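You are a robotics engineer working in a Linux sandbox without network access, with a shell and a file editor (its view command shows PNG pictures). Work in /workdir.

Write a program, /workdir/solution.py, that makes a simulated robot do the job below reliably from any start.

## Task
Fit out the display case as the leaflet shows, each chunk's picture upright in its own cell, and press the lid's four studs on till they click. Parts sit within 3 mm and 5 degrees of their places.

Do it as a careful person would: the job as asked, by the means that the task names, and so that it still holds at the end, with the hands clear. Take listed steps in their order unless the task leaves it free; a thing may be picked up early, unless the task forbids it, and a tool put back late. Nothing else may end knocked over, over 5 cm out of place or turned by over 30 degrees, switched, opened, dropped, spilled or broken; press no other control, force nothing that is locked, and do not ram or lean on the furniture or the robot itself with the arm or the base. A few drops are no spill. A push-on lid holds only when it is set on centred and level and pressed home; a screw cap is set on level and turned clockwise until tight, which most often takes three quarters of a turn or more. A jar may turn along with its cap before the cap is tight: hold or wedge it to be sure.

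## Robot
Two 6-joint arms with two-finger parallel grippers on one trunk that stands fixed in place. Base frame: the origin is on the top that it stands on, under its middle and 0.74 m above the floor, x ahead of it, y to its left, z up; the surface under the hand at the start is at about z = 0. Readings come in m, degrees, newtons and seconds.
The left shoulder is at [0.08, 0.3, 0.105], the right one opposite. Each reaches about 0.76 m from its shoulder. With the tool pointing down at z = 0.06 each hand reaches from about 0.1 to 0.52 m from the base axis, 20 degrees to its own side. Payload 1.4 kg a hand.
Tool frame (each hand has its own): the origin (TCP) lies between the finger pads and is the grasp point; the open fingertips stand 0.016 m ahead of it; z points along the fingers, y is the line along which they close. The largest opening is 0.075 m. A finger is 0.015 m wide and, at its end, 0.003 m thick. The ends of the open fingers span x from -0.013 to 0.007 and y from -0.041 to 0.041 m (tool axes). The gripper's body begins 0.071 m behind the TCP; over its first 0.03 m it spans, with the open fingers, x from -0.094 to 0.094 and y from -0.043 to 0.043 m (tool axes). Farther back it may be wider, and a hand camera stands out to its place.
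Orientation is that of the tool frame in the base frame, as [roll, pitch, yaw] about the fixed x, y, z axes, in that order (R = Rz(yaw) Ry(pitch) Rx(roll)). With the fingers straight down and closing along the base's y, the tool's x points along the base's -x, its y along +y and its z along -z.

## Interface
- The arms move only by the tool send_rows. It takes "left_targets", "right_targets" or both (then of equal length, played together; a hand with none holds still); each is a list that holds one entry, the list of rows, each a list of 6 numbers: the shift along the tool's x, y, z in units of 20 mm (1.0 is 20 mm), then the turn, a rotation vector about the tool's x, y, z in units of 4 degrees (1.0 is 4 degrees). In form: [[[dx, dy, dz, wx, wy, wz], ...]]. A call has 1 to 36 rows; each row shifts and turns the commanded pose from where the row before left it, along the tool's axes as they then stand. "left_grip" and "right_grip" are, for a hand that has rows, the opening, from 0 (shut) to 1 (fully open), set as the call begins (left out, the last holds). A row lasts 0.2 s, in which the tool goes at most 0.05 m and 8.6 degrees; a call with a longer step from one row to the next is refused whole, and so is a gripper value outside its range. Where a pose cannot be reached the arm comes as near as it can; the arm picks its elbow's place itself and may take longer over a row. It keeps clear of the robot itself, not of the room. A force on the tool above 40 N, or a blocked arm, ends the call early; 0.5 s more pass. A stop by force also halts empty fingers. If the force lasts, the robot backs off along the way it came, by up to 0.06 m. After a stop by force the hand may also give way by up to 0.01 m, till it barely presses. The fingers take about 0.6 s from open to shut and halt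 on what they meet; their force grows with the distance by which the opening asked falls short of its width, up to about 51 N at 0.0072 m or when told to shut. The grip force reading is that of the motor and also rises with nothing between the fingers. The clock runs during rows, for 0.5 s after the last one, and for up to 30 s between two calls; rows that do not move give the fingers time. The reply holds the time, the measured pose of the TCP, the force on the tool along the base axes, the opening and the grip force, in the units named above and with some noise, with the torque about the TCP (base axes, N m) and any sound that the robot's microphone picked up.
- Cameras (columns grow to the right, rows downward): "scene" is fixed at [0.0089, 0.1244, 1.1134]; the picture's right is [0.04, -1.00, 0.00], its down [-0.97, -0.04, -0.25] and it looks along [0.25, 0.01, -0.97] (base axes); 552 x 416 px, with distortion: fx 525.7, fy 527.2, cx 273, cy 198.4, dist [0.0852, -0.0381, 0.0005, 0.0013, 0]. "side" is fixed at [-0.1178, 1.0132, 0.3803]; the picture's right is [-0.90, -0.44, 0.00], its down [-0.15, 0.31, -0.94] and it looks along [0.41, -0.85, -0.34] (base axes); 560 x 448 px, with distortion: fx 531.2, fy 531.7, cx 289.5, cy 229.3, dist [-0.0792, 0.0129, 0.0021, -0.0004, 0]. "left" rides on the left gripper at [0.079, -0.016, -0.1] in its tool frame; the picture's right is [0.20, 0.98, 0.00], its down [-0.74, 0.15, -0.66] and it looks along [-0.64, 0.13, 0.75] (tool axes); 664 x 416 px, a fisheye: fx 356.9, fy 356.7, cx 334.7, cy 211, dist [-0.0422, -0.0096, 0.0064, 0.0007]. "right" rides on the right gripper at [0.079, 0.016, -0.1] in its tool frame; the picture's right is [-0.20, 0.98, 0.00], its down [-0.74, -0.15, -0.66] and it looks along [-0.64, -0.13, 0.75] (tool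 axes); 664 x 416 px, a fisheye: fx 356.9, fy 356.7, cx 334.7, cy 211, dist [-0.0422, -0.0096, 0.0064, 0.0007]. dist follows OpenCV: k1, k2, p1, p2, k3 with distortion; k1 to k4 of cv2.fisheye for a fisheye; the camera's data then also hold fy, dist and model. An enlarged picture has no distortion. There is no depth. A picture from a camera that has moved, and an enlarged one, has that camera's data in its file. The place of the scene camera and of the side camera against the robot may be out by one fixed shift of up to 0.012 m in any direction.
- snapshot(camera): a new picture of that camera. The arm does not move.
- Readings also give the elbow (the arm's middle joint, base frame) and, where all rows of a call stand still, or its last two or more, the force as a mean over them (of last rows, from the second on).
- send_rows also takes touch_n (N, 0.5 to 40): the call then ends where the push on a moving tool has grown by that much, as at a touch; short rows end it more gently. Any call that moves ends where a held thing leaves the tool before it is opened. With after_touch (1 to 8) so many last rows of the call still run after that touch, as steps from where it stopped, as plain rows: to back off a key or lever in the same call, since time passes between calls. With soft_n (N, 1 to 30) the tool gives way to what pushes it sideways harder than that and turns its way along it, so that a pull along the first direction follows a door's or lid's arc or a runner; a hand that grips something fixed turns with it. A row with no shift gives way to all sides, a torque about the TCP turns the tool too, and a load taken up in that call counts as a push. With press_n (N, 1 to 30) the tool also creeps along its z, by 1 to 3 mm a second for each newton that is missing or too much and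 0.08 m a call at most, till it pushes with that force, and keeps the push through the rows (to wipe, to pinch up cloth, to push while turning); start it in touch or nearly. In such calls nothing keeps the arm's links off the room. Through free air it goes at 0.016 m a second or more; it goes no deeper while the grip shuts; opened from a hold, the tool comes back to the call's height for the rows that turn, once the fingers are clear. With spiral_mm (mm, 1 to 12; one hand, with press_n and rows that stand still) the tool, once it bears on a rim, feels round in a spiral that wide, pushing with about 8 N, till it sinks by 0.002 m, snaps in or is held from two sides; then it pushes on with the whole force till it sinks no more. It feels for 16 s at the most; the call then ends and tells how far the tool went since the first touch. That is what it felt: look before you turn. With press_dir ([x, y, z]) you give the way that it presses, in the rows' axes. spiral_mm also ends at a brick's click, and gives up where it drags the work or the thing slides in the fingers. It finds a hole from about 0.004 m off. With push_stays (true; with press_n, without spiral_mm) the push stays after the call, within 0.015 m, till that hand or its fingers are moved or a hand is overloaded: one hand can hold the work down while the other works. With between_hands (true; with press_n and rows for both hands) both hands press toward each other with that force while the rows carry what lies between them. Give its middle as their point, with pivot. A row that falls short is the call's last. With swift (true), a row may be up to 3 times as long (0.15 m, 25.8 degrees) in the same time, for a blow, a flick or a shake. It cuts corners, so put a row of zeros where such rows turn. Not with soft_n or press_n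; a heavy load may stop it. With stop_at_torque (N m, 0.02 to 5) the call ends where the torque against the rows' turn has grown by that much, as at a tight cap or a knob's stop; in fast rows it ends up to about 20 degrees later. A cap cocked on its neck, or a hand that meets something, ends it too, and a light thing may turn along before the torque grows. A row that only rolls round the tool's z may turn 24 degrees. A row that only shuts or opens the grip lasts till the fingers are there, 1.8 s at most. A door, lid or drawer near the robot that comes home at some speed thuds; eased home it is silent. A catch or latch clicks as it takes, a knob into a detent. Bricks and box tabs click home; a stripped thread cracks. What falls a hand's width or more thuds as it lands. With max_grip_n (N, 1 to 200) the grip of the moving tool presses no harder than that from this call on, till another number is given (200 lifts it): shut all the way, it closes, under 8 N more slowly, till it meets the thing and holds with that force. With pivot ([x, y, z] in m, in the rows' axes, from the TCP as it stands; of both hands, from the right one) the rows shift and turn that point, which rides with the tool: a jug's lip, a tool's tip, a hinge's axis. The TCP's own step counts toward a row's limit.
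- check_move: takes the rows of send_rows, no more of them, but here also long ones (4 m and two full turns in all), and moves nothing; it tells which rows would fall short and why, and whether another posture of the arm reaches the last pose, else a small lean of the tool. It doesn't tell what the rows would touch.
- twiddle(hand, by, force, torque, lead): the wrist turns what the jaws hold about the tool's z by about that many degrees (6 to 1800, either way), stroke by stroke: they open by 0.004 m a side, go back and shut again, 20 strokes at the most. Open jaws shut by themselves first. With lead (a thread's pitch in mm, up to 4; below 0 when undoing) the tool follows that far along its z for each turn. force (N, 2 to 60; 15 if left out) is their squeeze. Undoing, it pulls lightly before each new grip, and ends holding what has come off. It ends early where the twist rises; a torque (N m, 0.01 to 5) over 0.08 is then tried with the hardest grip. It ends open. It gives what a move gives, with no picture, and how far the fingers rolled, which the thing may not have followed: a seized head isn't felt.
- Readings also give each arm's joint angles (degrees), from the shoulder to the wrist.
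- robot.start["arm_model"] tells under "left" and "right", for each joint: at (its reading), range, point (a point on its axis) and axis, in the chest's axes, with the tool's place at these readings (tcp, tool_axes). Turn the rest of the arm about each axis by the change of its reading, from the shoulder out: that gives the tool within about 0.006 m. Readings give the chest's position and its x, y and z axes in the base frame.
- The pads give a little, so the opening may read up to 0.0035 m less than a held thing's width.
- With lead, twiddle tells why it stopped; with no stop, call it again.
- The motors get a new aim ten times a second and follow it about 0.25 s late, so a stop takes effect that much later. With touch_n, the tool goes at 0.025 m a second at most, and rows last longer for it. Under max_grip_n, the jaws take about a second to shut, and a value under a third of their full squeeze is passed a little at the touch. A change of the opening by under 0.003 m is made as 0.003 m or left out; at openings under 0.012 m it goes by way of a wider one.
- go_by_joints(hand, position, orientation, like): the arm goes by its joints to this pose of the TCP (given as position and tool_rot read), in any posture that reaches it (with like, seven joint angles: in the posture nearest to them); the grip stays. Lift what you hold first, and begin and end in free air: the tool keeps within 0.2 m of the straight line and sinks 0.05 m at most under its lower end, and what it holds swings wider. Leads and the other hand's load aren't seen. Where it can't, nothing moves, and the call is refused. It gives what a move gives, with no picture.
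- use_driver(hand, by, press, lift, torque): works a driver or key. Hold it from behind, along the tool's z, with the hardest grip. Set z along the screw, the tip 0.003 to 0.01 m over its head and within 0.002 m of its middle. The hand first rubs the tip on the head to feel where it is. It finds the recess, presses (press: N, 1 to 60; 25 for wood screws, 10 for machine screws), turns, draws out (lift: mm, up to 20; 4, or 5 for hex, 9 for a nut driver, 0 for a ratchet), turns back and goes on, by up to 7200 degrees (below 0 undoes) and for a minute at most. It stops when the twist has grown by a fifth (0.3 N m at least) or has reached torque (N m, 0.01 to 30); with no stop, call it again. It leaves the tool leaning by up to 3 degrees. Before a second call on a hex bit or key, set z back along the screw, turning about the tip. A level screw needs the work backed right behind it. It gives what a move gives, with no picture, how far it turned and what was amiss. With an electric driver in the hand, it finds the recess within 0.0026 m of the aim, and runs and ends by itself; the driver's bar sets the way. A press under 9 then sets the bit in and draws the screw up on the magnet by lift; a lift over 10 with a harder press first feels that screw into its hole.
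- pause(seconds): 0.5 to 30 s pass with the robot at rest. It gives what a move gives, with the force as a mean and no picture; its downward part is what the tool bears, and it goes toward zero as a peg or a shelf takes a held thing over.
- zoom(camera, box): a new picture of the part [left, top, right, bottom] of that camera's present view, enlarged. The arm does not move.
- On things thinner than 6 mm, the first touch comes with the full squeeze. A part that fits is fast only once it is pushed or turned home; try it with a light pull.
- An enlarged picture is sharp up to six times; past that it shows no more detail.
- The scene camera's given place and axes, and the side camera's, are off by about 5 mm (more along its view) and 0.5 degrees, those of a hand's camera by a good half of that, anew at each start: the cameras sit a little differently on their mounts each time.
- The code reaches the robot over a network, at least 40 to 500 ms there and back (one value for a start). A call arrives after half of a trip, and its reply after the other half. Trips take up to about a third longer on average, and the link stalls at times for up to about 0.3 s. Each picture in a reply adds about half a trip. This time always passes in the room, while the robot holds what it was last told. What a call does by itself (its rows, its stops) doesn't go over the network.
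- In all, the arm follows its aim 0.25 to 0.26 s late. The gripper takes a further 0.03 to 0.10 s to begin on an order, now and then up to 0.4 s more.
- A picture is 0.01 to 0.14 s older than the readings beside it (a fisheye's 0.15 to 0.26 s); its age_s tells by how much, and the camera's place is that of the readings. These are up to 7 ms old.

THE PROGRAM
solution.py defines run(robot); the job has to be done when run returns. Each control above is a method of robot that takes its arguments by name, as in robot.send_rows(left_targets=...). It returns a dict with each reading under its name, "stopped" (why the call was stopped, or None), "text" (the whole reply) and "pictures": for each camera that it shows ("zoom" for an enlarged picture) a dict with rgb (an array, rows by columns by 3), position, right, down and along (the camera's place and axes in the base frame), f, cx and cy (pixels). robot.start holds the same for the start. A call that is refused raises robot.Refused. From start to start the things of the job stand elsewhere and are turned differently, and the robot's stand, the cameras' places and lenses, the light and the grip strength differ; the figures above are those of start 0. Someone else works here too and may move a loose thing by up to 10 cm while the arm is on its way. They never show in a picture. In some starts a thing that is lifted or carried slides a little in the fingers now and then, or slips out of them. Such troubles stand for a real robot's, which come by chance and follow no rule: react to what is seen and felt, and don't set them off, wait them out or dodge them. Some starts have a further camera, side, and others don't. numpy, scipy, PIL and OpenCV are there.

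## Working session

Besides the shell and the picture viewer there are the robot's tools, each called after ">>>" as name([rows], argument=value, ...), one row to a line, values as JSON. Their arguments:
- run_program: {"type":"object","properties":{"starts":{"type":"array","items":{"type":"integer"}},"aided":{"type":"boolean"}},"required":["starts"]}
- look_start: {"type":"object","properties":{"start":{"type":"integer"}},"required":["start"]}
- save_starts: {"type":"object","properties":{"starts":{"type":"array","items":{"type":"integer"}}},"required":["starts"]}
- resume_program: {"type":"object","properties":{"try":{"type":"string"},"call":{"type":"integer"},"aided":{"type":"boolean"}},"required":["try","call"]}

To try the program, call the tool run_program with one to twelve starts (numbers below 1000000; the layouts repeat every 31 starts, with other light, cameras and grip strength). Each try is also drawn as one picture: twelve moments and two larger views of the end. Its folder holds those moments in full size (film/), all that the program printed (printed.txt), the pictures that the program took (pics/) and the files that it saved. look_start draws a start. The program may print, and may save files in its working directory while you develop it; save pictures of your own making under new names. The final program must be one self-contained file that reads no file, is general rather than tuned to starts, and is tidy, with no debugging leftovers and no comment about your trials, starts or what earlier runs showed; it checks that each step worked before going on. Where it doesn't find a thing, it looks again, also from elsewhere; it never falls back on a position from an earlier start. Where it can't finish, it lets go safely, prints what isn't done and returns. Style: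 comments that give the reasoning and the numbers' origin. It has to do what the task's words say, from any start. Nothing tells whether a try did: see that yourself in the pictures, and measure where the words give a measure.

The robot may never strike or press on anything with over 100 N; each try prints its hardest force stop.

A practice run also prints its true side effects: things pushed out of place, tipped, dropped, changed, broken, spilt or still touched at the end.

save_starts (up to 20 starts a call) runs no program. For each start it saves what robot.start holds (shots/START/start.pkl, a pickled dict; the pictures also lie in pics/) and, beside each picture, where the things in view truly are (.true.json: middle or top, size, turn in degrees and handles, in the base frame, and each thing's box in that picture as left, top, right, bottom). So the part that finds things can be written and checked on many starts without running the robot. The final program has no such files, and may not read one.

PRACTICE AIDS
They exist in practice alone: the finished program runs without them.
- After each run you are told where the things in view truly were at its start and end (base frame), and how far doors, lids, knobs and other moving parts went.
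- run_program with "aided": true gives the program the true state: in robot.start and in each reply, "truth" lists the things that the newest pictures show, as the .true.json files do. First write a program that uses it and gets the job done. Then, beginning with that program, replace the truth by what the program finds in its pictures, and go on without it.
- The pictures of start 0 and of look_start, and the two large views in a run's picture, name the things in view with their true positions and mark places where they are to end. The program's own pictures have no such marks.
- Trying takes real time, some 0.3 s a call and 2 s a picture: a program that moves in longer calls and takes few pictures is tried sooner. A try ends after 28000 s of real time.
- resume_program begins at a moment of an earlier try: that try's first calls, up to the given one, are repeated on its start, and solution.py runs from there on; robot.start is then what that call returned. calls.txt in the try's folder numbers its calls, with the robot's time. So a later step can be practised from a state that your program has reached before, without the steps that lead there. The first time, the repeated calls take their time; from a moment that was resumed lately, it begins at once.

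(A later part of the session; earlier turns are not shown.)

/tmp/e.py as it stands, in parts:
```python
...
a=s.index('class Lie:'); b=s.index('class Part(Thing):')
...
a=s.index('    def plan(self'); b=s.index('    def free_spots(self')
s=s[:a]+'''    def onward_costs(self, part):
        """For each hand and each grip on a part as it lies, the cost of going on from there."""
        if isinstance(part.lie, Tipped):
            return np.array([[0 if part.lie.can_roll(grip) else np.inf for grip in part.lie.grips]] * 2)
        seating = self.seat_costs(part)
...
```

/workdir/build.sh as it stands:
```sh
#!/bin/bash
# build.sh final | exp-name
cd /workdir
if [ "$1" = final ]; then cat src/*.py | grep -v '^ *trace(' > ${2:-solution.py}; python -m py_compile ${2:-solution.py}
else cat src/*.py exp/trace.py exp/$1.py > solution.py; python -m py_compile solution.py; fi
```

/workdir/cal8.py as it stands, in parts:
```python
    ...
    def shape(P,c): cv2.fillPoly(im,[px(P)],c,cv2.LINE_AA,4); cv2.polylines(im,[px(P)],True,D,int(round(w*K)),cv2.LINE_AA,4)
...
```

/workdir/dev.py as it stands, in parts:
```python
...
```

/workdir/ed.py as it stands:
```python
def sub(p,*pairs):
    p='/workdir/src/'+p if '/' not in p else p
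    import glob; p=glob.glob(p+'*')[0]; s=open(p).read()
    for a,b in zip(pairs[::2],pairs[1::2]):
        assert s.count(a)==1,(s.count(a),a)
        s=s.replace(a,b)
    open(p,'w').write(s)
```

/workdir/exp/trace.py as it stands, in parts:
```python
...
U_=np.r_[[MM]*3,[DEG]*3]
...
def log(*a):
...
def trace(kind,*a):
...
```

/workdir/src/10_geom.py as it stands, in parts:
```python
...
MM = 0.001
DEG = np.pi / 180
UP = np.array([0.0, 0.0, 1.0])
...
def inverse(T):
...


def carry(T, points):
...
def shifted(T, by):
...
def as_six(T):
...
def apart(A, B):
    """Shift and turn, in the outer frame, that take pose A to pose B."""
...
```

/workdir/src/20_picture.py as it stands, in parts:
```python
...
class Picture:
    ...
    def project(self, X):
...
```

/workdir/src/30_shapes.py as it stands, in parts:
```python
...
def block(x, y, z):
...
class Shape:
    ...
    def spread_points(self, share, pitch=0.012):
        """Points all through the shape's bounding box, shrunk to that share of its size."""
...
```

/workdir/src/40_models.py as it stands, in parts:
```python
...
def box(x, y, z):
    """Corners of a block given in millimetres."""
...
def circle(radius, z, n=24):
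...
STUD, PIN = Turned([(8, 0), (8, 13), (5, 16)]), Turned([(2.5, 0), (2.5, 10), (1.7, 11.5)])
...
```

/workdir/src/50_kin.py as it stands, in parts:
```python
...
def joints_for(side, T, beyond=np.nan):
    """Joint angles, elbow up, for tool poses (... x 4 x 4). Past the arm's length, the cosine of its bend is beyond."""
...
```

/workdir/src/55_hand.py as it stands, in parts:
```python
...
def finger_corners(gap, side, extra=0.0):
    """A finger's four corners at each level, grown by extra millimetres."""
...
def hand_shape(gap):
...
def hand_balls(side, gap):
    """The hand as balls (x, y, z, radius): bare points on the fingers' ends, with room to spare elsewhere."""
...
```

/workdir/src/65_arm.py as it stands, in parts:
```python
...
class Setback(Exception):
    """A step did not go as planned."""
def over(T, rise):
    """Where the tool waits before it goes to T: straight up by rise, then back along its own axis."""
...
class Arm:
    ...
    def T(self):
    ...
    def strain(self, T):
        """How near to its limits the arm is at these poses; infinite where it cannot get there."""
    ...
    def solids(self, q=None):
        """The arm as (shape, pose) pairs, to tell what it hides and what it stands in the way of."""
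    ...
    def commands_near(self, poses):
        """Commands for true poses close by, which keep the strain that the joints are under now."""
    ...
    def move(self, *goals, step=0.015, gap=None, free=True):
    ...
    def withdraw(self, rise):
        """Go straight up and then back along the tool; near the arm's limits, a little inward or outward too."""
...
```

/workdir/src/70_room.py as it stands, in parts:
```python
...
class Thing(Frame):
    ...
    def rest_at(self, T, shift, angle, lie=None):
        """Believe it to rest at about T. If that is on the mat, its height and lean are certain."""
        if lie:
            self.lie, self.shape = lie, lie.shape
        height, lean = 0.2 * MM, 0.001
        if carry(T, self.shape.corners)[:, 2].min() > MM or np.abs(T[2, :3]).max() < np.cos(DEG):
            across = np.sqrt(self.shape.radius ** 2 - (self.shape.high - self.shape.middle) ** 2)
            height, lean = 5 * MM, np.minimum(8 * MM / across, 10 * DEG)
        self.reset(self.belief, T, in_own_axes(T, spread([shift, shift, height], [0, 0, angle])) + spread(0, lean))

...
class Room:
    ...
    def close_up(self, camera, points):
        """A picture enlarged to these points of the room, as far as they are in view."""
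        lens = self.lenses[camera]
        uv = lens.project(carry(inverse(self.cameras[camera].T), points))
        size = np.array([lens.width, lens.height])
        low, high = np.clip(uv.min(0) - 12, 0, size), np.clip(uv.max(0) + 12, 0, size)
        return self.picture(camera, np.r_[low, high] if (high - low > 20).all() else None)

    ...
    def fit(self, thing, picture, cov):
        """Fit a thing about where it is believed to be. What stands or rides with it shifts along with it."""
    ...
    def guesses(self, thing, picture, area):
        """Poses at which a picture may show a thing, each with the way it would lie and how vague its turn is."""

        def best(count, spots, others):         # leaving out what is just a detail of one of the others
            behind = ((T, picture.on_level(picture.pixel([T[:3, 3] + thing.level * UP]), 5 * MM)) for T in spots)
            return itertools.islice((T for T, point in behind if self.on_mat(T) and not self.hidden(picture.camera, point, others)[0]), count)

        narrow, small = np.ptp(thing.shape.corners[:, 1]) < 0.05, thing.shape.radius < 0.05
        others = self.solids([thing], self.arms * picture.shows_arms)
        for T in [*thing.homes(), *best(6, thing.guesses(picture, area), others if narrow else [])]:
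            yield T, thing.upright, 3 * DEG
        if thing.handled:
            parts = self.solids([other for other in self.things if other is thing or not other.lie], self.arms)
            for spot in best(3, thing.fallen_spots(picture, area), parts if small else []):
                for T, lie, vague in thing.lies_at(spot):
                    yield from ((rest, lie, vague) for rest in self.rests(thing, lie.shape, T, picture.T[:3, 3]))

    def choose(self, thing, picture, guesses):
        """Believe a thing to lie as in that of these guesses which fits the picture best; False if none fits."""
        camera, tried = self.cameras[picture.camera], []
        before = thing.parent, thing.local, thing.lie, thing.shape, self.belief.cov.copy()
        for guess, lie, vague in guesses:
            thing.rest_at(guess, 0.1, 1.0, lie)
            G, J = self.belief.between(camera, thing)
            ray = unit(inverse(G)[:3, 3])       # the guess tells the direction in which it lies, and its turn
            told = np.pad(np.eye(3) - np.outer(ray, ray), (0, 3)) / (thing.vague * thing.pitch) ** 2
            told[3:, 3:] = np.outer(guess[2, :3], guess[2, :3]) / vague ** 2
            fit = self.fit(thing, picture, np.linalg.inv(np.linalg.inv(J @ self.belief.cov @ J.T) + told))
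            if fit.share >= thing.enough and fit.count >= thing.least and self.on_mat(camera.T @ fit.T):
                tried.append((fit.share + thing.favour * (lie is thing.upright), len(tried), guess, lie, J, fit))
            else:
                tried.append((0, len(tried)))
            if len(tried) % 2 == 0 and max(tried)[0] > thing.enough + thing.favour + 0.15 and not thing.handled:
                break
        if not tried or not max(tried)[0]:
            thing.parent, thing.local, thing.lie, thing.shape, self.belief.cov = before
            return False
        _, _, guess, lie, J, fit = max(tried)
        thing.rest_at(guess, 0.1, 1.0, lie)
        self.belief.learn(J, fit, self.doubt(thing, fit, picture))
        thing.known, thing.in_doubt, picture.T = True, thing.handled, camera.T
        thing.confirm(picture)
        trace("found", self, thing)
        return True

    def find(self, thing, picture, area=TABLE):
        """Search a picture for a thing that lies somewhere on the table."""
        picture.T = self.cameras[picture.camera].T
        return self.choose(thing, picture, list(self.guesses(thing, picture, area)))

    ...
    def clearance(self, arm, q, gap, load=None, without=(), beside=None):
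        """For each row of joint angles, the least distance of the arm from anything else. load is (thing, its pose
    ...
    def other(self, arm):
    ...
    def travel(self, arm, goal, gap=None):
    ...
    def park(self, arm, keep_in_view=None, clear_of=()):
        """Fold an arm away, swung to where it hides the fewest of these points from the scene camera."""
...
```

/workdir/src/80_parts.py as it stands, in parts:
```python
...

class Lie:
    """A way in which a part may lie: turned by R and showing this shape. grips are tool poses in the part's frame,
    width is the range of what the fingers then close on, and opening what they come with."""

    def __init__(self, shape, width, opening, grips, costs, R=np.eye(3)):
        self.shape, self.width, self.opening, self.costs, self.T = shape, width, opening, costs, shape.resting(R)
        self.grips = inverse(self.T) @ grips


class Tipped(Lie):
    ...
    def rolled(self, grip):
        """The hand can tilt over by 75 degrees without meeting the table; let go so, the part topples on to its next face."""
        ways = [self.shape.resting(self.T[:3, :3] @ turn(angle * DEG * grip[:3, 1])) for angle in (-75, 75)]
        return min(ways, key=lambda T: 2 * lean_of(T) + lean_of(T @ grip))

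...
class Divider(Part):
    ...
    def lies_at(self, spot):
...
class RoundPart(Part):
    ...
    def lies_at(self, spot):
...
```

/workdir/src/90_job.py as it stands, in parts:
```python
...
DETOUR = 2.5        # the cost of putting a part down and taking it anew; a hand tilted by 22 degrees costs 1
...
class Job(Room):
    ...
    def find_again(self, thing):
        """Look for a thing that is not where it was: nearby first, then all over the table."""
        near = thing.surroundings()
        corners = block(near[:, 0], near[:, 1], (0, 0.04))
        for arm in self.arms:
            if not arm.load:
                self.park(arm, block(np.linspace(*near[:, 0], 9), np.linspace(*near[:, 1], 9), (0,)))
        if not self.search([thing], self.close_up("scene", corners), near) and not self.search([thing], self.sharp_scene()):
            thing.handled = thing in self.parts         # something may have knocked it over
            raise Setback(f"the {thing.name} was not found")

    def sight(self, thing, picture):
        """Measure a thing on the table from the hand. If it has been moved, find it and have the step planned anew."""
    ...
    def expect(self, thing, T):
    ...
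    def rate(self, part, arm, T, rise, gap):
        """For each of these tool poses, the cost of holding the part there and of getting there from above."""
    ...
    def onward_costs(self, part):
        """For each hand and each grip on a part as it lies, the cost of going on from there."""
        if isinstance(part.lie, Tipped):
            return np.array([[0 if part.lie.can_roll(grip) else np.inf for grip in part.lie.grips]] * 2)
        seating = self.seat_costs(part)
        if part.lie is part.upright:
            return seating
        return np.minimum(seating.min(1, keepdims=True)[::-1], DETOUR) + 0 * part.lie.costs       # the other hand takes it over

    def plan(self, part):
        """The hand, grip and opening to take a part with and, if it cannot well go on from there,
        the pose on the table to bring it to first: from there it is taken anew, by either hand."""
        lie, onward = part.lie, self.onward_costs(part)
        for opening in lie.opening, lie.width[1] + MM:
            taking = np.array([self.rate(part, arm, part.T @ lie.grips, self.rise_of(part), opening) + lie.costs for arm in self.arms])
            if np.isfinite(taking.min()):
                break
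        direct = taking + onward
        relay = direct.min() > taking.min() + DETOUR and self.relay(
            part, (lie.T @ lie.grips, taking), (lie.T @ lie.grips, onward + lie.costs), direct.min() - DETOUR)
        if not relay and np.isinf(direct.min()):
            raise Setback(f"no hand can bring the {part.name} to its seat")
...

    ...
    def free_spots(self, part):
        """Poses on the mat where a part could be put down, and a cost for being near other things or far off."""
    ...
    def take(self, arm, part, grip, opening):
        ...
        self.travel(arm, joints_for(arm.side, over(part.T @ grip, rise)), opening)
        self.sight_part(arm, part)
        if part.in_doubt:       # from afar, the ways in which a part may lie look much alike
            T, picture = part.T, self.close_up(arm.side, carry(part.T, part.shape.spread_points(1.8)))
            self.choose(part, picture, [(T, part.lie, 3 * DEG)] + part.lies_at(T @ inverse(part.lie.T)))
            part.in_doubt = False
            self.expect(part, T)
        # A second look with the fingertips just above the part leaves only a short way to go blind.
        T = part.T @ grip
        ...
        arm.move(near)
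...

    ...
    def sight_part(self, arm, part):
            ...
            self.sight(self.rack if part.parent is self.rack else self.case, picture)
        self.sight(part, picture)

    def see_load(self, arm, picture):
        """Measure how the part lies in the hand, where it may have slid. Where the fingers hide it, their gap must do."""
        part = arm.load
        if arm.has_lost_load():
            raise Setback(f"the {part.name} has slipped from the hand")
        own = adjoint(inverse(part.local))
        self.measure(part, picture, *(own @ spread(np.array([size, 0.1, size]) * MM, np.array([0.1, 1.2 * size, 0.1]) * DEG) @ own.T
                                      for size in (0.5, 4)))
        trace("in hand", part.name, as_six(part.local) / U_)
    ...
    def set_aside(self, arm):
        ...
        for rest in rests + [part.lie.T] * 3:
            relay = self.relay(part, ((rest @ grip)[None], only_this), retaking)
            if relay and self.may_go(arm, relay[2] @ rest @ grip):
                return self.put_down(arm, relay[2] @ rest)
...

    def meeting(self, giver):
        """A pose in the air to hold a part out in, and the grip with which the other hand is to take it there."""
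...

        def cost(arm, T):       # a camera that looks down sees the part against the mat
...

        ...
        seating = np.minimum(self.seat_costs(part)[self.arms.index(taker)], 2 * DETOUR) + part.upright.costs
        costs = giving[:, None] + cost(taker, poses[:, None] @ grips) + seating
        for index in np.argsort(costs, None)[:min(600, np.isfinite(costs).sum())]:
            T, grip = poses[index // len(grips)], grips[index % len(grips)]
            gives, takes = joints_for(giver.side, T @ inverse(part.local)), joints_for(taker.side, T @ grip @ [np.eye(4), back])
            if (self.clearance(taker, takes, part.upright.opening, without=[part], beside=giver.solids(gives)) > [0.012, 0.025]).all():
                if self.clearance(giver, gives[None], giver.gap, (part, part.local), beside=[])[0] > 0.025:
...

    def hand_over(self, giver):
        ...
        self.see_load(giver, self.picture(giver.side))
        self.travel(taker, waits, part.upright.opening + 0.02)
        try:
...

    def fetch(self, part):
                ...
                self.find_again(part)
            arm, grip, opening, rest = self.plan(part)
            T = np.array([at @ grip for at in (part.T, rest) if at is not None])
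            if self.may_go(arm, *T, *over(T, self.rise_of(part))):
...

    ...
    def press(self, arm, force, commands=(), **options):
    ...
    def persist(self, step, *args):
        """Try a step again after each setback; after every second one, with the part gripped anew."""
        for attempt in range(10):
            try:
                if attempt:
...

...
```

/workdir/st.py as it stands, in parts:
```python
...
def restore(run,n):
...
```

```bash
cd /workdir && sed -i 's/2 \* lean_of(T) + lean_of(T @ grip)/2 * lean_of(T) - lean_of(T @ grip)/' src/80_parts.py; for s in 21 24 25 26 28 29; do echo == $s; grep "DROP\|FOUND\|SETB\|LEFT\|meeting" runs/025_start$s/log.txt | cut -c1-250; tail -5 runs/025_start$s/log.txt | cut -c1-200; done
```

```text
== 21
 179  35 DROP long divider [0.34 0.22 0.1 ]
 181  37 SETBACK#1 the left arm was held up @ install place slot_in line_up settle
 190  40 FOUND long divider ['upright'] [381.32 209.95  20.97] z [ 0.64 -0.01  0.77] x [ 0.03 -1.   -0.03] TRUE [([0.366, 0.203, 0.039], -91.0, 90)]
 190  40 SETBACK#2 no hand can bring the long divider to its seat @ install place fetch plan
 190  40 SETBACK#3 no hand can bring the long divider to its seat @ install place fetch plan
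 190  40 SETBACK#4 no hand can bring the long divider to its seat @ install place fetch plan
 190  40 SETBACK#5 no hand can bring the long divider to its seat @ install place fetch plan
 190  40 SETBACK#6 no hand can bring the long divider to its seat @ install place fetch plan
 190  40 SETBACK#7 no hand can bring the long divider to its seat @ install place fetch plan
 191  40 SETBACK#8 no hand can bring the long divider to its seat @ install place fetch plan
 191  40 SETBACK#9 no hand can bring the long divider to its seat @ install place fetch plan
 191  40 SETBACK#10 no hand can bring the long divider to its seat @ install place fetch plan
    ~~~~~~~~~~~^^^^^^^^^^^^^^^^^^
  File "solution.py", line 2444, in persist
    raise Setback(reason)
<run_path>.Setback: no hand can bring the long divider to its seat

== 24
 277  42 DROP long divider [ 0.33 -0.03  0.07]
 279  44 SETBACK#1 the left arm was held up @ install place slot_in line_up settle
 287  47 FOUND long divider ['flat'] [319.61 -14.38  11.57] z [-0.99 -0.16 -0.03] x [ 0.16 -0.99 -0.04] TRUE [([0.321, -0.017, 0.026], -79.0, 90)]
 294  50 FOUND long divider ['flat'] [311.01 -13.2   25.96] z [-0.98 -0.21 -0.  ] x [ 0.21 -0.97 -0.1 ] TRUE [([0.321, -0.017, 0.026], -79.0, 90)]
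 308  56 SETBACK#2 the hands cannot meet to pass the long divider @ install place fetch hand_over meeting
 312  56 SETBACK#3 there is no spot to put the long divider on @ set_aside
 315  56 SETBACK#4 the hands cannot meet to pass the long divider @ install place fetch hand_over meeting
 320  56 SETBACK#5 there is no spot to put the long divider on @ set_aside
 323  56 SETBACK#6 the hands cannot meet to pass the long divider @ install place fetch hand_over meeting
 327  56 SETBACK#7 there is no spot to put the long divider on @ set_aside
 329  56 SETBACK#8 the hands cannot meet to pass the long divider @ install place fetch hand_over meeting
 332  56 SETBACK#9 there is no spot to put the long divider on @ set_aside
 334  56 SETBACK#10 the hands cannot meet to pass the long divider @ install place fetch hand_over meeting
    ~~~~~~~~~~~^^^^^^^^^^^^^^^^^^
  File "solution.py", line 2444, in persist
    raise Setback(reason)
<run_path>.Setback: the hands cannot meet to pass the long divider

== 25
 169  32 DROP long divider [0.34 0.44 0.11]
 171  34 SETBACK#1 the left arm was held up @ install place bring travel follow
 176  36 FOUND long divider ['flat'] [314.43 355.8   35.88] z [-0.99  0.09 -0.1 ] x [-0.1  -0.98  0.16] TRUE [([0.323, 0.424, 0.028], -97.0, 90)]
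 193  40 FOUND long divider ['flat'] [321.04 422.32  25.91] z [-0.99  0.12  0.01] x [-0.12 -0.98  0.17] TRUE [([0.323, 0.424, 0.028], -97.0, 90)]
 193  40 SETBACK#2 the long divider was not where it had been @ install place fetch take sight_part sight
 200  43 FOUND long divider ['flat'] [320.77 422.12  29.24] z [-0.99  0.12  0.01] x [-0.12 -0.98  0.19] TRUE [([0.323, 0.424, 0.028], -97.0, 90)]
 212  48 SETBACK#3 the hands cannot meet to pass the long divider @ install place fetch hand_over meeting
 216  48 SETBACK#4 the hands cannot meet to pass the long divider @ install place fetch hand_over meeting
 222  48 SETBACK#5 there is no spot to put the long divider on @ set_aside
 225  48 SETBACK#6 the hands cannot meet to pass the long divider @ install place fetch hand_over meeting
 232  48 SETBACK#7 there is no spot to put the long divider on @ set_aside
 234  48 SETBACK#8 the hands cannot meet to pass the long divider @ install place fetch hand_over meeting
 240  48 SETBACK#9 there is no spot to put the long divider on @ set_aside
 242  48 SETBACK#10 the hands cannot meet to pass the long divider @ install place fetch hand_over meeting
    ~~~~~~~~~~~^^^^^^^^^^^^^^^^^^
  File "solution.py", line 2444, in persist
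    raise Setback(reason)
<run_path>.Setback: the hands cannot meet to pass the long divider

== 26
 181  34 DROP long divider [0.32 0.14 0.1 ]
 184  36 SETBACK#1 the left arm was held up @ install place bring travel follow
 193  38 FOUND long divider ['upright'] [306.39 143.19  21.04] z [ 0.02 -0.01  1.  ] x [ 1.   -0.04 -0.02] TRUE [([0.301, 0.147, 0.022], 178.0, 0)]
 199  41 FOUND long divider ['upright'] [305.57 143.92  23.83] z [ 0.02 -0.    1.  ] x [ 1.   -0.04 -0.02] TRUE [([0.301, 0.147, 0.022], 178.0, 0)]
 262  61 LEFT long divider [-0.5 -0.2 -0.1 -0.   0.5  0. ] max 1.2 TRUE [ 0.  -0.  14.5] yaw -1 tilt 0
 279  69 DROP short divider 1 [0.35 0.35 0.1 ]
 282  71 SETBACK#2 the left arm was held up @ install place bring travel follow
 288  73 FOUND short divider 1 ['flat'] [381.21 363.85  15.34] z [ 0.83 -0.54  0.11] x [0.54 0.84 0.04] TRUE [([0.371, 0.369, 0.016], -123.0, 90)]
 294  76 FOUND short divider 1 ['flat'] [380.31 364.3   15.76] z [ 0.84 -0.55 -0.01] x [0.55 0.84 0.  ] TRUE [([0.371, 0.369, 0.016], -123.0, 90)]
 308  82 meeting 0.3328010387148974 [ 343.8  -100.32  157.26   11.15  -38.24  -35.85] [-33.94  23.06  97.74  22.34  70.65  -2.1 ] [  43.91   -9.38  104.01   61.48    7.85 -104.33]
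 424 111 LEFT short divider 1 [ 0.9  0.3 -0.3 -0.1  0.8 -0.3] max 1.3 TRUE [ 1.   0.  14.5] yaw -1 tilt 0
 449 121 DROP short divider 2 [0.3  0.29 0.11]
 452 123 SETBACK#3 the left arm was held up @ install place bring travel follow
 458 125 FOUND short divider 2 ['upright'] [347.48 382.88  18.29] z [-0.06 -0.17  0.98] x [-0.34 -0.92 -0.18] TRUE [([0.295, 0.42, 0.019], -114.0, 0)]
 465 127 FOUND short divider 2 ['flat'] [347.53 395.98  16.34] z [ 0.91 -0.41  0.  ] x [ 0.4   0.89 -0.22] TRUE [([0.295, 0.42, 0.019], -114.0, 0)]
 465 127 SETBACK#4 the short divider 2 was not where it had been @ install place fetch take sight_part sight expect
 470 130 FOUND short divider 2 ['flat'] [345.46 400.71  11.58] z [-0.92  0.39  0.07] x [-0.37 -0.9   0.22] TRUE [([0.295, 0.42, 0.019], -114.0, 0)]
 470 130 SETBACK#5 the short divider 2 was not where it had been @ install place fetch take expect
 484 136 FOUND short divider 2 ['flat'] [315.52 280.33   3.  ] z [-0.43  0.9  -0.  ] x [-0.9  -0.43 -0.  ] TRUE [([0.308, 0.284, 0.003], -154.0, 90)]
 484 136 SETBACK#6 the short divider 2 was not where it had been @ install place fetch take sight_part sight
 490 139 FOUND short divider 2 ['flat'] [315.53 280.45   3.02] z [-0.43  0.9   0.  ] x [-0.9  -0.43 -0.  ] TRUE [([0.308, 0.284, 0.003], -154.0, 90)]
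 505 145 SETBACK#7 the hands cannot meet to pass the short divider 2 @ install place fetch hand_over meeting
 507 145 SETBACK#8 the hands cannot meet to pass the short divider 2 @ install place fetch hand_over meeting
 535 153 FOUND short divider 2 ['flat'] [148.73  40.02   3.  ] z [ 0.5   0.87 -0.  ] x [-0.87  0.5  -0.  ] TRUE [([0.143, 0.042, 0.003], 151.0, 90)]
 542 156 FOUND short divider 2 ['flat'] [148.44  39.72   3.05] z [ 0.49  0.87 -0.  ] x [-0.87  0.49  0.  ] TRUE [([0.143, 0.042, 0.003], 151.0, 90)]
 557 162 SETBACK#9 the hands cannot meet to pass the short divider 2 @ install place fetch hand_over meeting
 559 162 SETBACK#10 the hands cannot meet to pass the short divider 2 @ install place fetch hand_over meeting
 586 170 FOUND short divider 2 ['flat'] [149.53  35.7    3.  ] z [ 0.5   0.87 -0.  ] x [-0.87  0.5  -0.  ] TRUE [([0.145, 0.038, 0.003], 151.0, 90)]
 593 173 FOUND short divider 2 ['flat'] [149.69  35.94   3.02] z [ 0.5   0.87 -0.  ] x [-0.87  0.5   0.  ] TRUE [([0.145, 0.038, 0.003], 151.0, 90)]
 606 178 SETBACK#11 the hands cannot meet to pass the short divider 2 @ install place fetch hand_over meeting
 608 178 SETBACK#12 the hands cannot meet to pass the short divider 2 @ install place fetch hand_over meeting
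    ~~~~~~~~~~~^^^^^^^^^^^^^^^^^^
  File "solution.py", line 2444, in persist
    raise Setback(reason)
<run_path>.Setback: the hands cannot meet to pass the short divider 2

== 28
 179  32 DROP long divider [0.33 0.19 0.1 ]
 182  34 SETBACK#1 the left arm was held up @ install place bring travel follow
 191  36 FOUND long divider ['flat'] [341.07 226.62  24.89] z [1.   0.05 0.04] x [-0.05  0.99  0.13] TRUE [([0.35, 0.226, 0.027], -86.0, 90)]
 199  39 FOUND long divider ['flat'] [340.98 224.7   26.06] z [1.   0.06 0.  ] x [-0.06  0.99  0.11] TRUE [([0.35, 0.226, 0.027], -86.0, 90)]
 208  45 meeting 3.466705464930061 [297.89  50.46 167.08  17.93 -11.01  -6.17] [-16.7    4.98 111.82  31.27  68.06 -23.39] [  67.9     6.81   89.63   61.55    9.27 -106.85]
 245  58 SETBACK#2 the long divider cannot be fitted as it is held @ install place bring
 356  90 LEFT long divider [-1.1 -0.2 -0.5  0.3  0.7  0.1] max 2.3 TRUE [-1.   0.  14.5] yaw 0 tilt 0
 376  99 DROP short divider 1 [0.35 0.34 0.11]
 378 101 SETBACK#3 the left arm was held up @ install place bring travel follow
 383 103 FOUND short divider 1 ['flat'] [340.63 408.81   3.  ] z [-0.46  0.89  0.  ] x [-0.89 -0.46 -0.  ] TRUE [([0.348, 0.404, 0.003], -153.0, 90)]
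 389 106 FOUND short divider 1 ['flat'] [340.59 408.65   2.95] z [-0.46  0.89 -0.  ] x [-0.89 -0.46  0.  ] TRUE [([0.348, 0.404, 0.003], -153.0, 90)]
 402 111 SETBACK#4 the hands cannot meet to pass the short divider 1 @ install place fetch hand_over meeting
 437 119 FOUND short divider 1 ['flat'] [148.36 490.54   3.  ] z [-0.86 -0.5  -0.  ] x [ 0.5  -0.86 -0.  ] TRUE [([0.157, 0.487, 0.003], -60.0, 90)]
 444 122 FOUND short divider 1 ['flat'] [148.31 490.16   3.08] z [-0.86 -0.5   0.  ] x [ 0.5  -0.86 -0.  ] TRUE [([0.157, 0.487, 0.003], -60.0, 90)]
 457 127 SETBACK#5 the hands cannot meet to pass the short divider 1 @ install place fetch hand_over meeting
 461 127 SETBACK#6 the hands cannot meet to pass the short divider 1 @ install place fetch hand_over meeting
 488 135 FOUND short divider 1 ['flat'] [148.78 490.37   3.  ] z [-0.86 -0.51 -0.  ] x [ 0.51 -0.86 -0.  ] TRUE [([0.157, 0.487, 0.003], -60.0, 90)]
 495 138 FOUND short divider 1 ['flat'] [148.98 490.21   3.03] z [-0.86 -0.51  0.  ] x [ 0.51 -0.86 -0.  ] TRUE [([0.157, 0.487, 0.003], -60.0, 90)]
 508 144 SETBACK#7 the hands cannot meet to pass the short divider 1 @ install place fetch hand_over meeting
 510 144 SETBACK#8 the hands cannot meet to pass the short divider 1 @ install place fetch hand_over meeting
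 539 152 FOUND short divider 1 ['flat'] [148.37 489.75   3.  ] z [-0.87 -0.5  -0.  ] x [ 0.5  -0.87 -0.  ] TRUE [([0.157, 0.487, 0.003], -61.0, 90)]
 546 155 FOUND short divider 1 ['flat'] [148.61 489.57   3.02] z [-0.87 -0.5   0.  ] x [ 0.5  -0.87 -0.  ] TRUE [([0.157, 0.487, 0.003], -61.0, 90)]
 560 160 SETBACK#9 the hands cannot meet to pass the short divider 1 @ install place fetch hand_over meeting
 561 160 SETBACK#10 the hands cannot meet to pass the short divider 1 @ install place fetch hand_over meeting
 590 168 FOUND short divider 1 ['flat'] [149.08 489.6    3.  ] z [-0.87 -0.5  -0.  ] x [ 0.5  -0.87 -0.  ] TRUE [([0.158, 0.486, 0.003], -60.0, 90)]
 597 171 FOUND short divider 1 ['flat'] [149.27 489.52   3.01] z [-0.87 -0.5   0.  ] x [ 0.5  -0.87 -0.  ] TRUE [([0.158, 0.486, 0.003], -60.0, 90)]
 610 176 SETBACK#11 the hands cannot meet to pass the short divider 1 @ install place fetch hand_over meeting
 612 176 SETBACK#12 the hands cannot meet to pass the short divider 1 @ install place fetch hand_over meeting
    ~~~~~~~~~~~^^^^^^^^^^^^^^^^^^
  File "solution.py", line 2444, in persist
    raise Setback(reason)
<run_path>.Setback: the hands cannot meet to pass the short divider 1

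== 29
 176  35 DROP long divider [0.43 0.35 0.12]
 179  37 SETBACK#1 the left arm was held up @ install place bring travel follow
 188  39 FOUND long divider ['flat'] [437.42 202.23   3.  ] z [-1.   -0.05  0.  ] x [ 0.05 -1.   -0.  ] TRUE [([0.386, 0.378, 0.01], -178.0, 53)]
 188  39 SETBACK#2 no hand can bring the long divider to its seat @ install place fetch plan
 188  39 SETBACK#3 no hand can bring the long divider to its seat @ install place fetch plan
 188  39 SETBACK#4 no hand can bring the long divider to its seat @ install place fetch plan
 188  39 SETBACK#5 no hand can bring the long divider to its seat @ install place fetch plan
 188  39 SETBACK#6 no hand can bring the long divider to its seat @ install place fetch plan
 189  39 SETBACK#7 no hand can bring the long divider to its seat @ install place fetch plan
 189  39 SETBACK#8 no hand can bring the long divider to its seat @ install place fetch plan
 189  39 SETBACK#9 no hand can bring the long divider to its seat @ install place fetch plan
 189  39 SETBACK#10 no hand can bring the long divider to its seat @ install place fetch plan
    ~~~~~~~~~~~^^^^^^^^^^^^^^^^^^
  File "solution.py", line 2444, in persist
    raise Setback(reason)
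<run_path>.Setback: no hand can bring the long divider to its seat
```

```bash
cd /workdir && cat mont.py fits.py | head -40; for s in 21 23 25 27 29; do ls runs/025_start$s/pics | grep png | tail -2 | tr '\n' ' '; echo; sed -n '/SETBACK#1 /,/FOUND/p' runs/025_start$s/log.txt | grep fit# | awk '{printf "%s %s/%s  ",$3,$9,$11}'; echo; done;  sed -n '/SETBACK#3 /,/FOUND/p' runs/025_start26/log.txt | grep fit# | awk '{printf "%s %s/%s  ",$3,$10,$12}'
```

```text
import cv2, numpy as np, sys
def mont(files, cols, out, scale=1.0, labels=None):
    ims=[cv2.imread(f) if isinstance(f,str) else f for f in files]
    h=max(i.shape[0] for i in ims); w=max(i.shape[1] for i in ims)
    rows=(len(ims)+cols-1)//cols
    M=np.zeros((rows*h,cols*w,3),np.uint8)
    for k,i in enumerate(ims):
        i=i.copy()
        if labels: cv2.putText(i,str(labels[k]),(5,20),0,0.7,(0,255,255),2)
        M[k//cols*h:k//cols*h+i.shape[0],k%cols*w:k%cols*w+i.shape[1]]=i
    if scale!=1: M=cv2.resize(M,None,fx=scale,fy=scale,interpolation=cv2.INTER_AREA if scale<1 else cv2.INTER_CUBIC)
    cv2.imwrite(out,M)
import sys,pickle,cv2,glob
from mont import mont
def load(run):
    f=open(glob.glob(f'runs/{run}/fits.pkl')[0],'rb'); D={}
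    try:
        while True: x=pickle.load(f); D[x[0]]=x
    except EOFError: return D
if __name__=='__main__':
    ims=[];lab=[];H=330; cols=3
    for a in sys.argv[1:]:
        if a.startswith('H'): H=int(a[1:])
        elif a.startswith('C'): cols=int(a[1:])
        elif '_' in a: D=load(a); r=a.split('start')[1]
        else:
            for j in D[int(a)][2]:
                i=cv2.imdecode(j,1); ims.append(cv2.resize(i,(i.shape[1]*H//i.shape[0],H),interpolation=cv2.INTER_AREA)); lab.append(f'{r} #{a} '+D[int(a)][1])
    mont(ims,min(cols,len(ims)),'v/a.png',1,lab)
039_left.png 046_zoom.png 
fit#32 0.89/183  fit#33 0.14/41  fit#34 0.64/221  fit#35 0.63/219  
034_left.png 045_zoom.png 
fit#36 0.48/87  fit#37 0.29/90  fit#38 0.65/229  fit#39 0.63/222  fit#40 0.63/230  fit#41 0.59/225  fit#42 0.61/214  fit#43 0.57/223  
052_zoom.png 054_left.png 
fit#30 0.03/9  fit#31 0.02/1  fit#32 0.34/36  fit#33 0.44/151  fit#34 0.51/171  fit#35 0.48/181  fit#36 0.48/184  
033_left.png 045_zoom.png 
fit#29 0.76/179  fit#30 0.14/25  fit#31 0.60/222  fit#32 0.61/226  fit#33 0.28/107  fit#34 0.26/100  fit#35 0.27/105  fit#36 0.27/105  
034_left.png 046_zoom.png 
fit#36 0.04/11  fit#37 0.40/72  fit#38 0.77/233  fit#39 0.51/187  fit#40 0.81/225  fit#41 0.63/168  fit#42 0.90/61  fit#43 0.64/237  fit#44 0.98/65  fit#45 0.39/143  
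fit#87 0.10/12  fit#88 0.69/51  fit#89 0.58/78  fit#90 0.57/77  fit#91 0.59/62  fit#92 0.27/32  fit#93 0.24/46  fit#94 0.29/50  
```

```bash
cd /workdir && python fits.py 025_start21 32 34 025_start25 34 025_start29 38 44 025_start27 32 H440 C3
```

```text
(no output)
```

View /workdir/v/a.png

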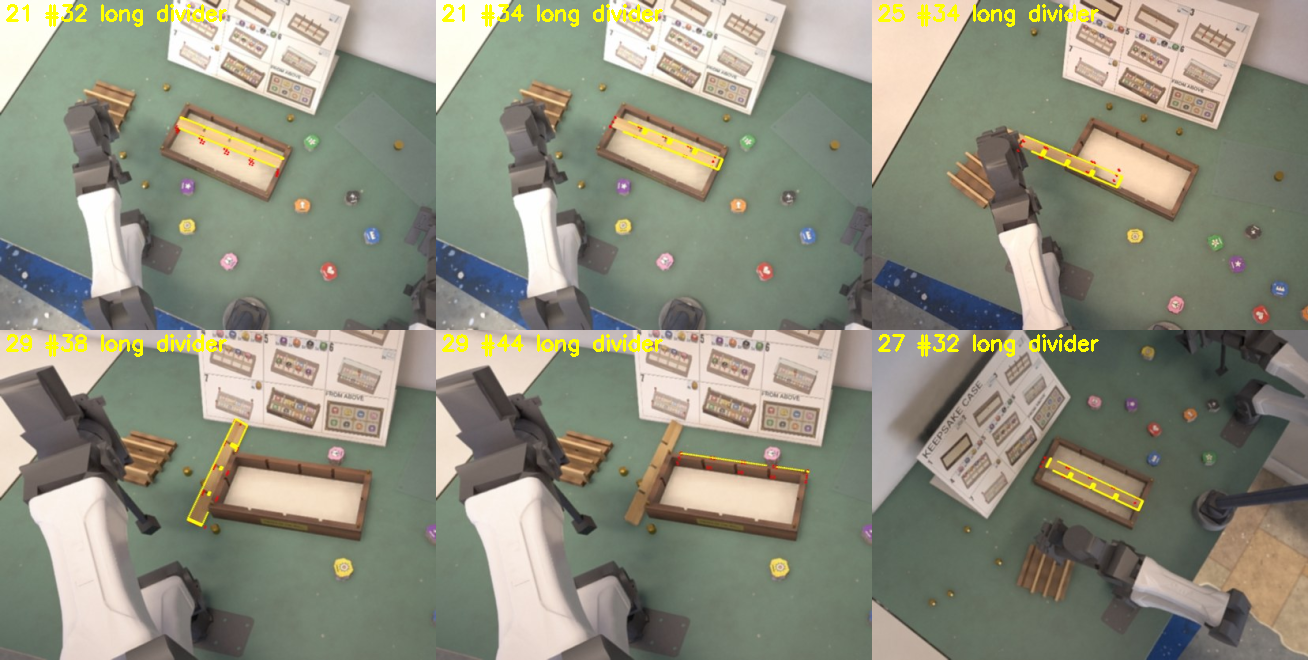

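```bash
cd /workdir && export OMP_NUM_THREADS=1; cat > t2.py <<'EOF'
from st import *
for run,n in (('025_start24',2),('025_start25',3),('025_start26',7),('025_start28',4)):
    job=restore(run,n); giver=[a for a in job.arms if a.load][0]; part=giver.load; taker=job.other(giver)
    print(run,giver.side,as_six(inverse(part.local))/U_,giver.gap)
    b=hand_balls(taker.side,0.02); H=hand_shape(round(giver.gap,3))
    print(np.array([(H.clearance(inverse(part.local),carry(g,b[:,:3]))-b[:,3]).min()/MM for g in part.upright.grips]).round().reshape(2,-1))
    sp,cr=job.free_spots(part); T=sp@part.lie.T@inverse(part.local); st=giver.strain(T); print(len(sp),np.isfinite(st).sum(),np.isfinite(job.rate(part,giver,T,0.02,.044)).sum(),carry(T[0],hand_balls(giver.side,.044)[:,:3])[:,2].min())
EOF
python t2.py
```

```text
025_start24 left [ -22.5722   13.1376   14.0061  -10.5743  122.0612 -122.4393] 0.0269
[[10. 10. 11. 11. 11. 10.  8.  7.  5.  4.  3.  2.  1. -0.]
 [-3. -3. -2. -2. -3. -4. -3. -3. -3. -3. -2. -2. -3. -4.]]
134 66 0 -0.00040560622397078916
025_start25 left [21.042  12.06   13.9881 90.321   0.1195 -0.2214] 0.027
[[-3. -3. -2. -3. -3. -4. -3. -3. -3. -3. -2. -3. -4. -4.]
 [ 1.  4.  6.  6.  5.  4.  3.  2.  1. -0. -1. -2. -3. -3.]]
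218 114 0 -0.0005877674935876251
025_start26 left [-31.1006  12.8843  14.0235  90.0207  -0.1585  -0.213 ] 0.027
[[ -3.  -3.  -4.  -4.  -3.  -2.  -3.  -3.  -3.  -4.  -4.  -4.  -3.  -3.]
 [-15.  -7.  -1.   3.   7.   7.  10.  15.  18.  21.  23.  24.  27.  34.]]
564 236 194 0.0003464334952817238
025_start28 left [-30.3343  13.4432  14.0429  90.1049   0.1397   0.0855] 0.027
[[ -3.  -3.  -4.  -4.  -3.  -2.  -3.  -3.  -3.  -4.  -4.  -4.  -3.  -3.]
 [-15.  -7.  -1.   3.   7.   7.  10.  14.  18.  21.  22.  24.  26.  33.]]
830 238 177 0.000883774622874367
```

```bash
cd /workdir && cat > /tmp/e.py <<'EOF'
from ed import sub
sub('80','''class Lie:''','''def taking_over(held, grips):
    """The cost of each of these grips, on a part that the other hand holds with the grip held, for being near that hand."""
    balls = hand_balls("left", 0.03)
    points = balls[:, :3] @ grips[:, :3, :3].transpose(0, 2, 1) + grips[:, None, :3, 3]
    room = (hand_shape(0.044).clearance(held, points) - balls[:, 3]).min(1)
    return np.where(room > 8 * MM, 2 * np.maximum(1 - room / 0.03, 0), np.inf)


class Lie:''')
sub('90','''        return np.minimum(seating.min(1, keepdims=True)[::-1], DETOUR) + 0 * part.lie.costs       # the other hand takes it over
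''','''        passing = [(taking_over(grip, part.upright.grips) + part.upright.costs).min() for grip in part.lie.grips]
        return passing + np.minimum(seating.min(1, keepdims=True)[::-1], DETOUR)        # the other hand then fits it
''','''        costs = giving[:, None] + cost(taker, poses[:, None] @ grips) + seating
''','''        costs = giving[:, None] + cost(taker, poses[:, None] @ grips) + seating + taking_over(inverse(part.local), grips)
''','> [0.012, 0.025]).all():','> [0.007, 0.02]).all():',
'''self.travel(taker, waits, part.upright.opening + 0.02)''','''self.travel(taker, waits, 0.03)''',
'''            relay = self.relay(part, ((rest @ grip)[None], only_this), retaking)
''','''            jutting = max(MM - carry(rest @ grip, finger_corners(part.lie.opening, 1)[0])[:, 2].min(), 0)
            relay = self.relay(part, (shifted(rest @ grip, (jutting + MM) * UP)[None], only_this), retaking)
''','for attempt in range(10):\n            try:','for attempt in range(16):\n            try:',
'''                self.park(arm, block(np.linspace(*near[:, 0], 9), np.linspace(*near[:, 1], 9), (0,)))
''','''                self.park(arm, np.vstack([circle(share * (0.15 + thing.reach), 0) for share in (0.1, 0.25, 0.4, 0.6, 1)]) + thing.T[:3, 3])
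''')
sub('70','np.minimum(8 * MM / across, 10 * DEG)','np.minimum(8 * MM / across, (3 if self.lie is self.upright else 10) * DEG)',
'''        """Poses at which a picture may show a thing, each with the way it would lie and how vague its turn is."""
''','''        """Where a picture may show a thing: each time a picture to judge by, a pose, a lie and how vague the turn is."""

        def enlarged(T):
            if not thing.handled or picture.camera != "scene":
                return picture
            return self.close_up("scene", carry(T, thing.shape.corners)[:, None] + box((-30, 30), (-30, 30), (0, 20)))
''','''            yield T, thing.upright, 3 * DEG''','''            yield enlarged(T), T, thing.upright, 3 * DEG''',
'''best(6, thing.guesses''','''best(2 if thing.handled else 6, thing.guesses''',
'''                for T, lie, vague in thing.lies_at(spot):
                    yield from ((rest, lie, vague) for''','''                view = enlarged(spot)
                for T, lie, vague in thing.lies_at(spot):
                    yield from ((view, rest, lie, vague) for''',
'''    def choose(self, thing, picture, guesses):
        """Believe a thing to lie as in that of these guesses which fits the picture best; False if none fits."""
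        camera, tried = self.cameras[picture.camera], []
        before = thing.parent, thing.local, thing.lie, thing.shape, self.belief.cov.copy()
        for guess, lie, vague in guesses:
''','''    def choose(self, thing, guesses):
        """Believe a thing to lie as in that of these guesses which fits its picture best; False if none fits."""
        before, tried = (thing.parent, thing.local, thing.lie, thing.shape, self.belief.cov.copy()), []
        for picture, guess, lie, vague in guesses:
            camera = self.cameras[picture.camera]
''','''                tried.append((fit.share + thing.favour * (lie is thing.upright), len(tried), guess, lie, J, fit))
''','''                merit = fit.count / (fit.count / fit.share + 2 * thing.least * thing.handled)      # a few points prove little
                tried.append((merit + thing.favour * (lie is thing.upright), len(tried), picture, guess, lie, J, fit))
''','_, _, guess, lie, J, fit = max(tried)','_, _, picture, guess, lie, J, fit = max(tried)',
'self.choose(thing, picture, list(','self.choose(thing, list(',
'''        uv = lens.project(carry(inverse(self.cameras[camera].T), points))
''','''        uv = lens.project(carry(inverse(self.cameras[camera].T), points)).reshape(-1, 2)
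''')
sub('90','self.choose(part, picture, [(T, part.lie, 3 * DEG)] + part.lies_at(T @ inverse(part.lie.T)))',
 'self.choose(part, [(picture, *guess) for guess in [(T, part.lie, 3 * DEG)] + part.lies_at(T @ inverse(part.lie.T))])')
EOF
PYTHONPATH=. python /tmp/e.py; export OMP_NUM_THREADS=1; python - <<'EOF'
from dev import *
for D in LongDivider,ShortDivider:
    t0=time.time(); print(np.array([(taking_over(g,D.upright.grips)+D.upright.costs).min() for g in D.flat.grips]).reshape(2,5,-1)[0].round(1),time.time()-t0)
EOF
python t1.py 3 | grep -v "yellow\|blue\|pink\|green\|black\|orange\|purple" | cut -c1-150
```

```text
[[inf 0.6 inf 0.  inf 0.  inf 0. ]
 [inf 0.7 inf 0.  inf 0.  inf 0. ]
 [inf 0.6 1.4 0.  1.4 0.  0.7 0. ]
 [1.8 0.9 0.6 0.3 0.2 0.1 0.1 0.3]
 [1.2 1.4 0.1 0.5 0.  0.4 0.  0.4]] 0.18915772438049316
[[inf 1.1 inf 1.4 inf 0.5]
 [inf 1.2 inf 1.5 inf 0.5]
 [inf 1.3 inf 1.6 1.5 0.9]
 [2.2 1.6 inf 2.2 1.3 1. ]
 [1.4 1.6 3.2 3.2 0.8 1.1]] 0.19064712524414062
plan long divider at [0.343  0.5152 0.0045] taking 0.00 direct 0.00 left tilt 0 None
plan long divider at [0.416 0.595 0.003] taking 2.63 direct 3.95 left tilt 20 None
meeting 2.5583510031717687 [270.7808  96.22   134.6685  46.9704  16.6804  -3.4052] [-26.7659 -23.7438 124.7431  49.3516  28.4679 -51.6795] [ 38.6446  
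0.343677282333374
plan short divider 1 at [0.311  0.5152 0.0045] taking 0.00 direct 0.00 left tilt 0 None
plan short divider 1 at [0.213  0.3271 0.003 ] taking 1.94 direct 4.92 left tilt 10 None
meeting 2.941976048449412 [243.3702   1.2375 138.8052  40.1692  16.7656   0.7142] [-26.8165  18.2696  99.1631  50.531   53.4621 -41.7597] [ 39.0409  -
0.19078826904296875
plan short divider 2 at [0.279  0.5153 0.0045] taking 0.00 direct 0.00 left tilt 0 None
plan short divider 3 at [0.247  0.5153 0.0045] taking 0.00 direct 0.00 left tilt 0 None
plan red chunk at [ 0.2008 -0.2053  0.    ] taking 0.50 direct 1.53 right tilt 0 None
plan red chunk at [ 0.1913 -0.2053  0.0165] taking 2.67 direct 2.67 right tilt 25 None
True 0.1276705265045166
plan red chunk at [ 0.1913 -0.2053  0.019 ] taking 1.42 direct 1.42 right tilt 25 None
True 0.1354048252105713
plan lid at [ 0.5118 -0.171  -0.    ] taking 1.86 direct 2.82 right tilt 30 None
plan stud 1 at [ 0.4348  0.3927 -0.    ] taking 0.00 direct 0.00 left tilt 0 None
plan stud 1 at [0.4268 0.3927 0.008 ] taking 0.37 direct inf left tilt 5 [0.255 0.315]
False 5.055310964584351
plan stud 1 at [0.4268 0.3927 0.016 ] taking 1.61 direct 1.61 left tilt 25 None
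True 0.0965721607208252
plan stud 2 at [ 0.3094  0.6798 -0.    ] taking 0.21 direct 0.23 left tilt 5 None
plan stud 3 at [0.173  0.4363 0.    ] taking 0.00 direct 0.00 left tilt 0 None
plan stud 4 at [0.2529 0.4108 0.    ] taking 0.00 direct 0.00 left tilt 0 None
```

```bash
cd /workdir && cat > /tmp/e.py <<'EOF'
from ed import sub
sub('90','''        self.sight_part(arm, part)
        if part.in_doubt:       # from afar, the ways in which a part may lie look much alike
            T, picture = part.T, self.close_up(arm.side, carry(part.T, part.shape.spread_points(1.8)))
            self.choose(part, [(picture, *guess) for guess in [(T, part.lie, 3 * DEG)] + part.lies_at(T @ inverse(part.lie.T))])
            part.in_doubt = False
            self.expect(part, T)
''','''        self.sight_part(arm, part)
''','''        self.sight(part, picture)

''','''        self.sight(part, picture)
        if part.in_doubt:       # from afar, the ways in which a part may lie look much alike
            T = part.T
            if part in self.studs:
                picture = self.close_up(arm.side, carry(T, STUD.spread_points(1.8)))
            self.choose(part, [(picture, *guess) for guess in part.lies_at(T @ inverse(part.lie.T))])
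            part.in_doubt = False
            self.expect(part, T)

''','''            if np.isfinite(taking.min()):
                break
''','''            if np.isfinite(taking.min()):
                break
        else:
            return None
''','''anew, by either hand."""
        lie, onward''','''anew, by either hand. None if no grip fits."""
        lie, onward''','''            arm, grip, opening, rest = self.plan(part)
''','''            plan = self.plan(part)
            if not plan:
                self.drag_clear(part)
                continue
            arm, grip, opening, rest = plan
''','''    def meeting(self''','''    def drag_clear(self, part):
        """Draw a part that lies too close to something for any grip into the open, under the shut fingertips."""
        lie, height = part.lie, carry(part.lie.T, part.shape.corners)[:, 2].max() * UP
        costs = np.array([self.rate(part, arm, shifted(part.T, height) @ lie.grips, 0.03, 0) + 3 * lie.costs for arm in self.arms])
        k, g = np.unravel_index(costs.argmin(), costs.shape)
        if np.isinf(costs[k, g]):
            part.known = False
            raise Setback(f"no hand can reach the {part.name}")
        arm, in_doubt = self.arms[k], part.in_doubt
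        self.travel(arm, joints_for(arm.side, over(shifted(part.T, height) @ lie.grips[g], 0.03)), lie.opening)
        self.sight_part(arm, part)
        if in_doubt:            # seen from close by, it may turn out to have room after all
            return
        ways = np.vstack([circle(far * MM, 0, 16) for far in (5, 10, 15, 22, 30)])
        points = carry(part.T, part.shape.spread_points(1)) + ways[:, None] + 0.014 * UP
        room = np.min([np.minimum(shape.clearance(T, points), 0.02) for shape, T in self.solids([part])], 0)
        way = ways[np.argmin(((0.02 - room) ** 2).mean(1))]
        T = shifted(part.T, height) @ lie.grips[g]
        arm.move(shifted(T, 0.03 * UP), shifted(T, 4 * MM * UP), step=0.008, gap=0)
        self.press(arm, 2)
        self.press(arm, 2, arm.commands_near([shifted(arm.T, share * way) for share in np.linspace(0.1, 1.1, 12)]))
        trace("dragged", way / MM, apart(T, arm.T) / U_)
        part.rest_at(shifted(part.T, way), 0.01, 0.2)
        part.known = False
        arm.withdraw(0.03)

    def meeting(self''')
EOF
PYTHONPATH=. python /tmp/e.py; ./build.sh e9; cat > ev.sh <<'EOF'
#!/bin/bash
for d in runs/$1*; do echo "== $d $(tail -2 $d/log.txt | tr '\n' ' ' | sed 's/.*  *\([0-9]* DONE\)/\1/' | cut -c1-120)"; grep -h "DROP\|SETB\|dragged\|heard\|stopped in${2:+\\|$2}" $d/log.txt | sed 's/  */ /g; s/^ *[0-9]* //; s/send \(.\) .*gap [0-9.]*/\1/; s/; the commanded.*//; s/ install place//; s/divider//; s/\(\.[0-9]\)[0-9]\([] ]\)/\1\2/g; s/ x \[[^]]*\]//' | awk '{k=$0; sub(/^ *[0-9]+ (SETBACK#[0-9]+)?/,"",k); if(k!=p && !(p~/DROP/ && k~/held up|thud/) && k!~/^ *. heard: thud *$/)print; if(k!~/thud/)p=k}' | cut -c1-140 | head -${3:-25}; done
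EOF
chmod +x ev.sh
```

```text
(no output)
```

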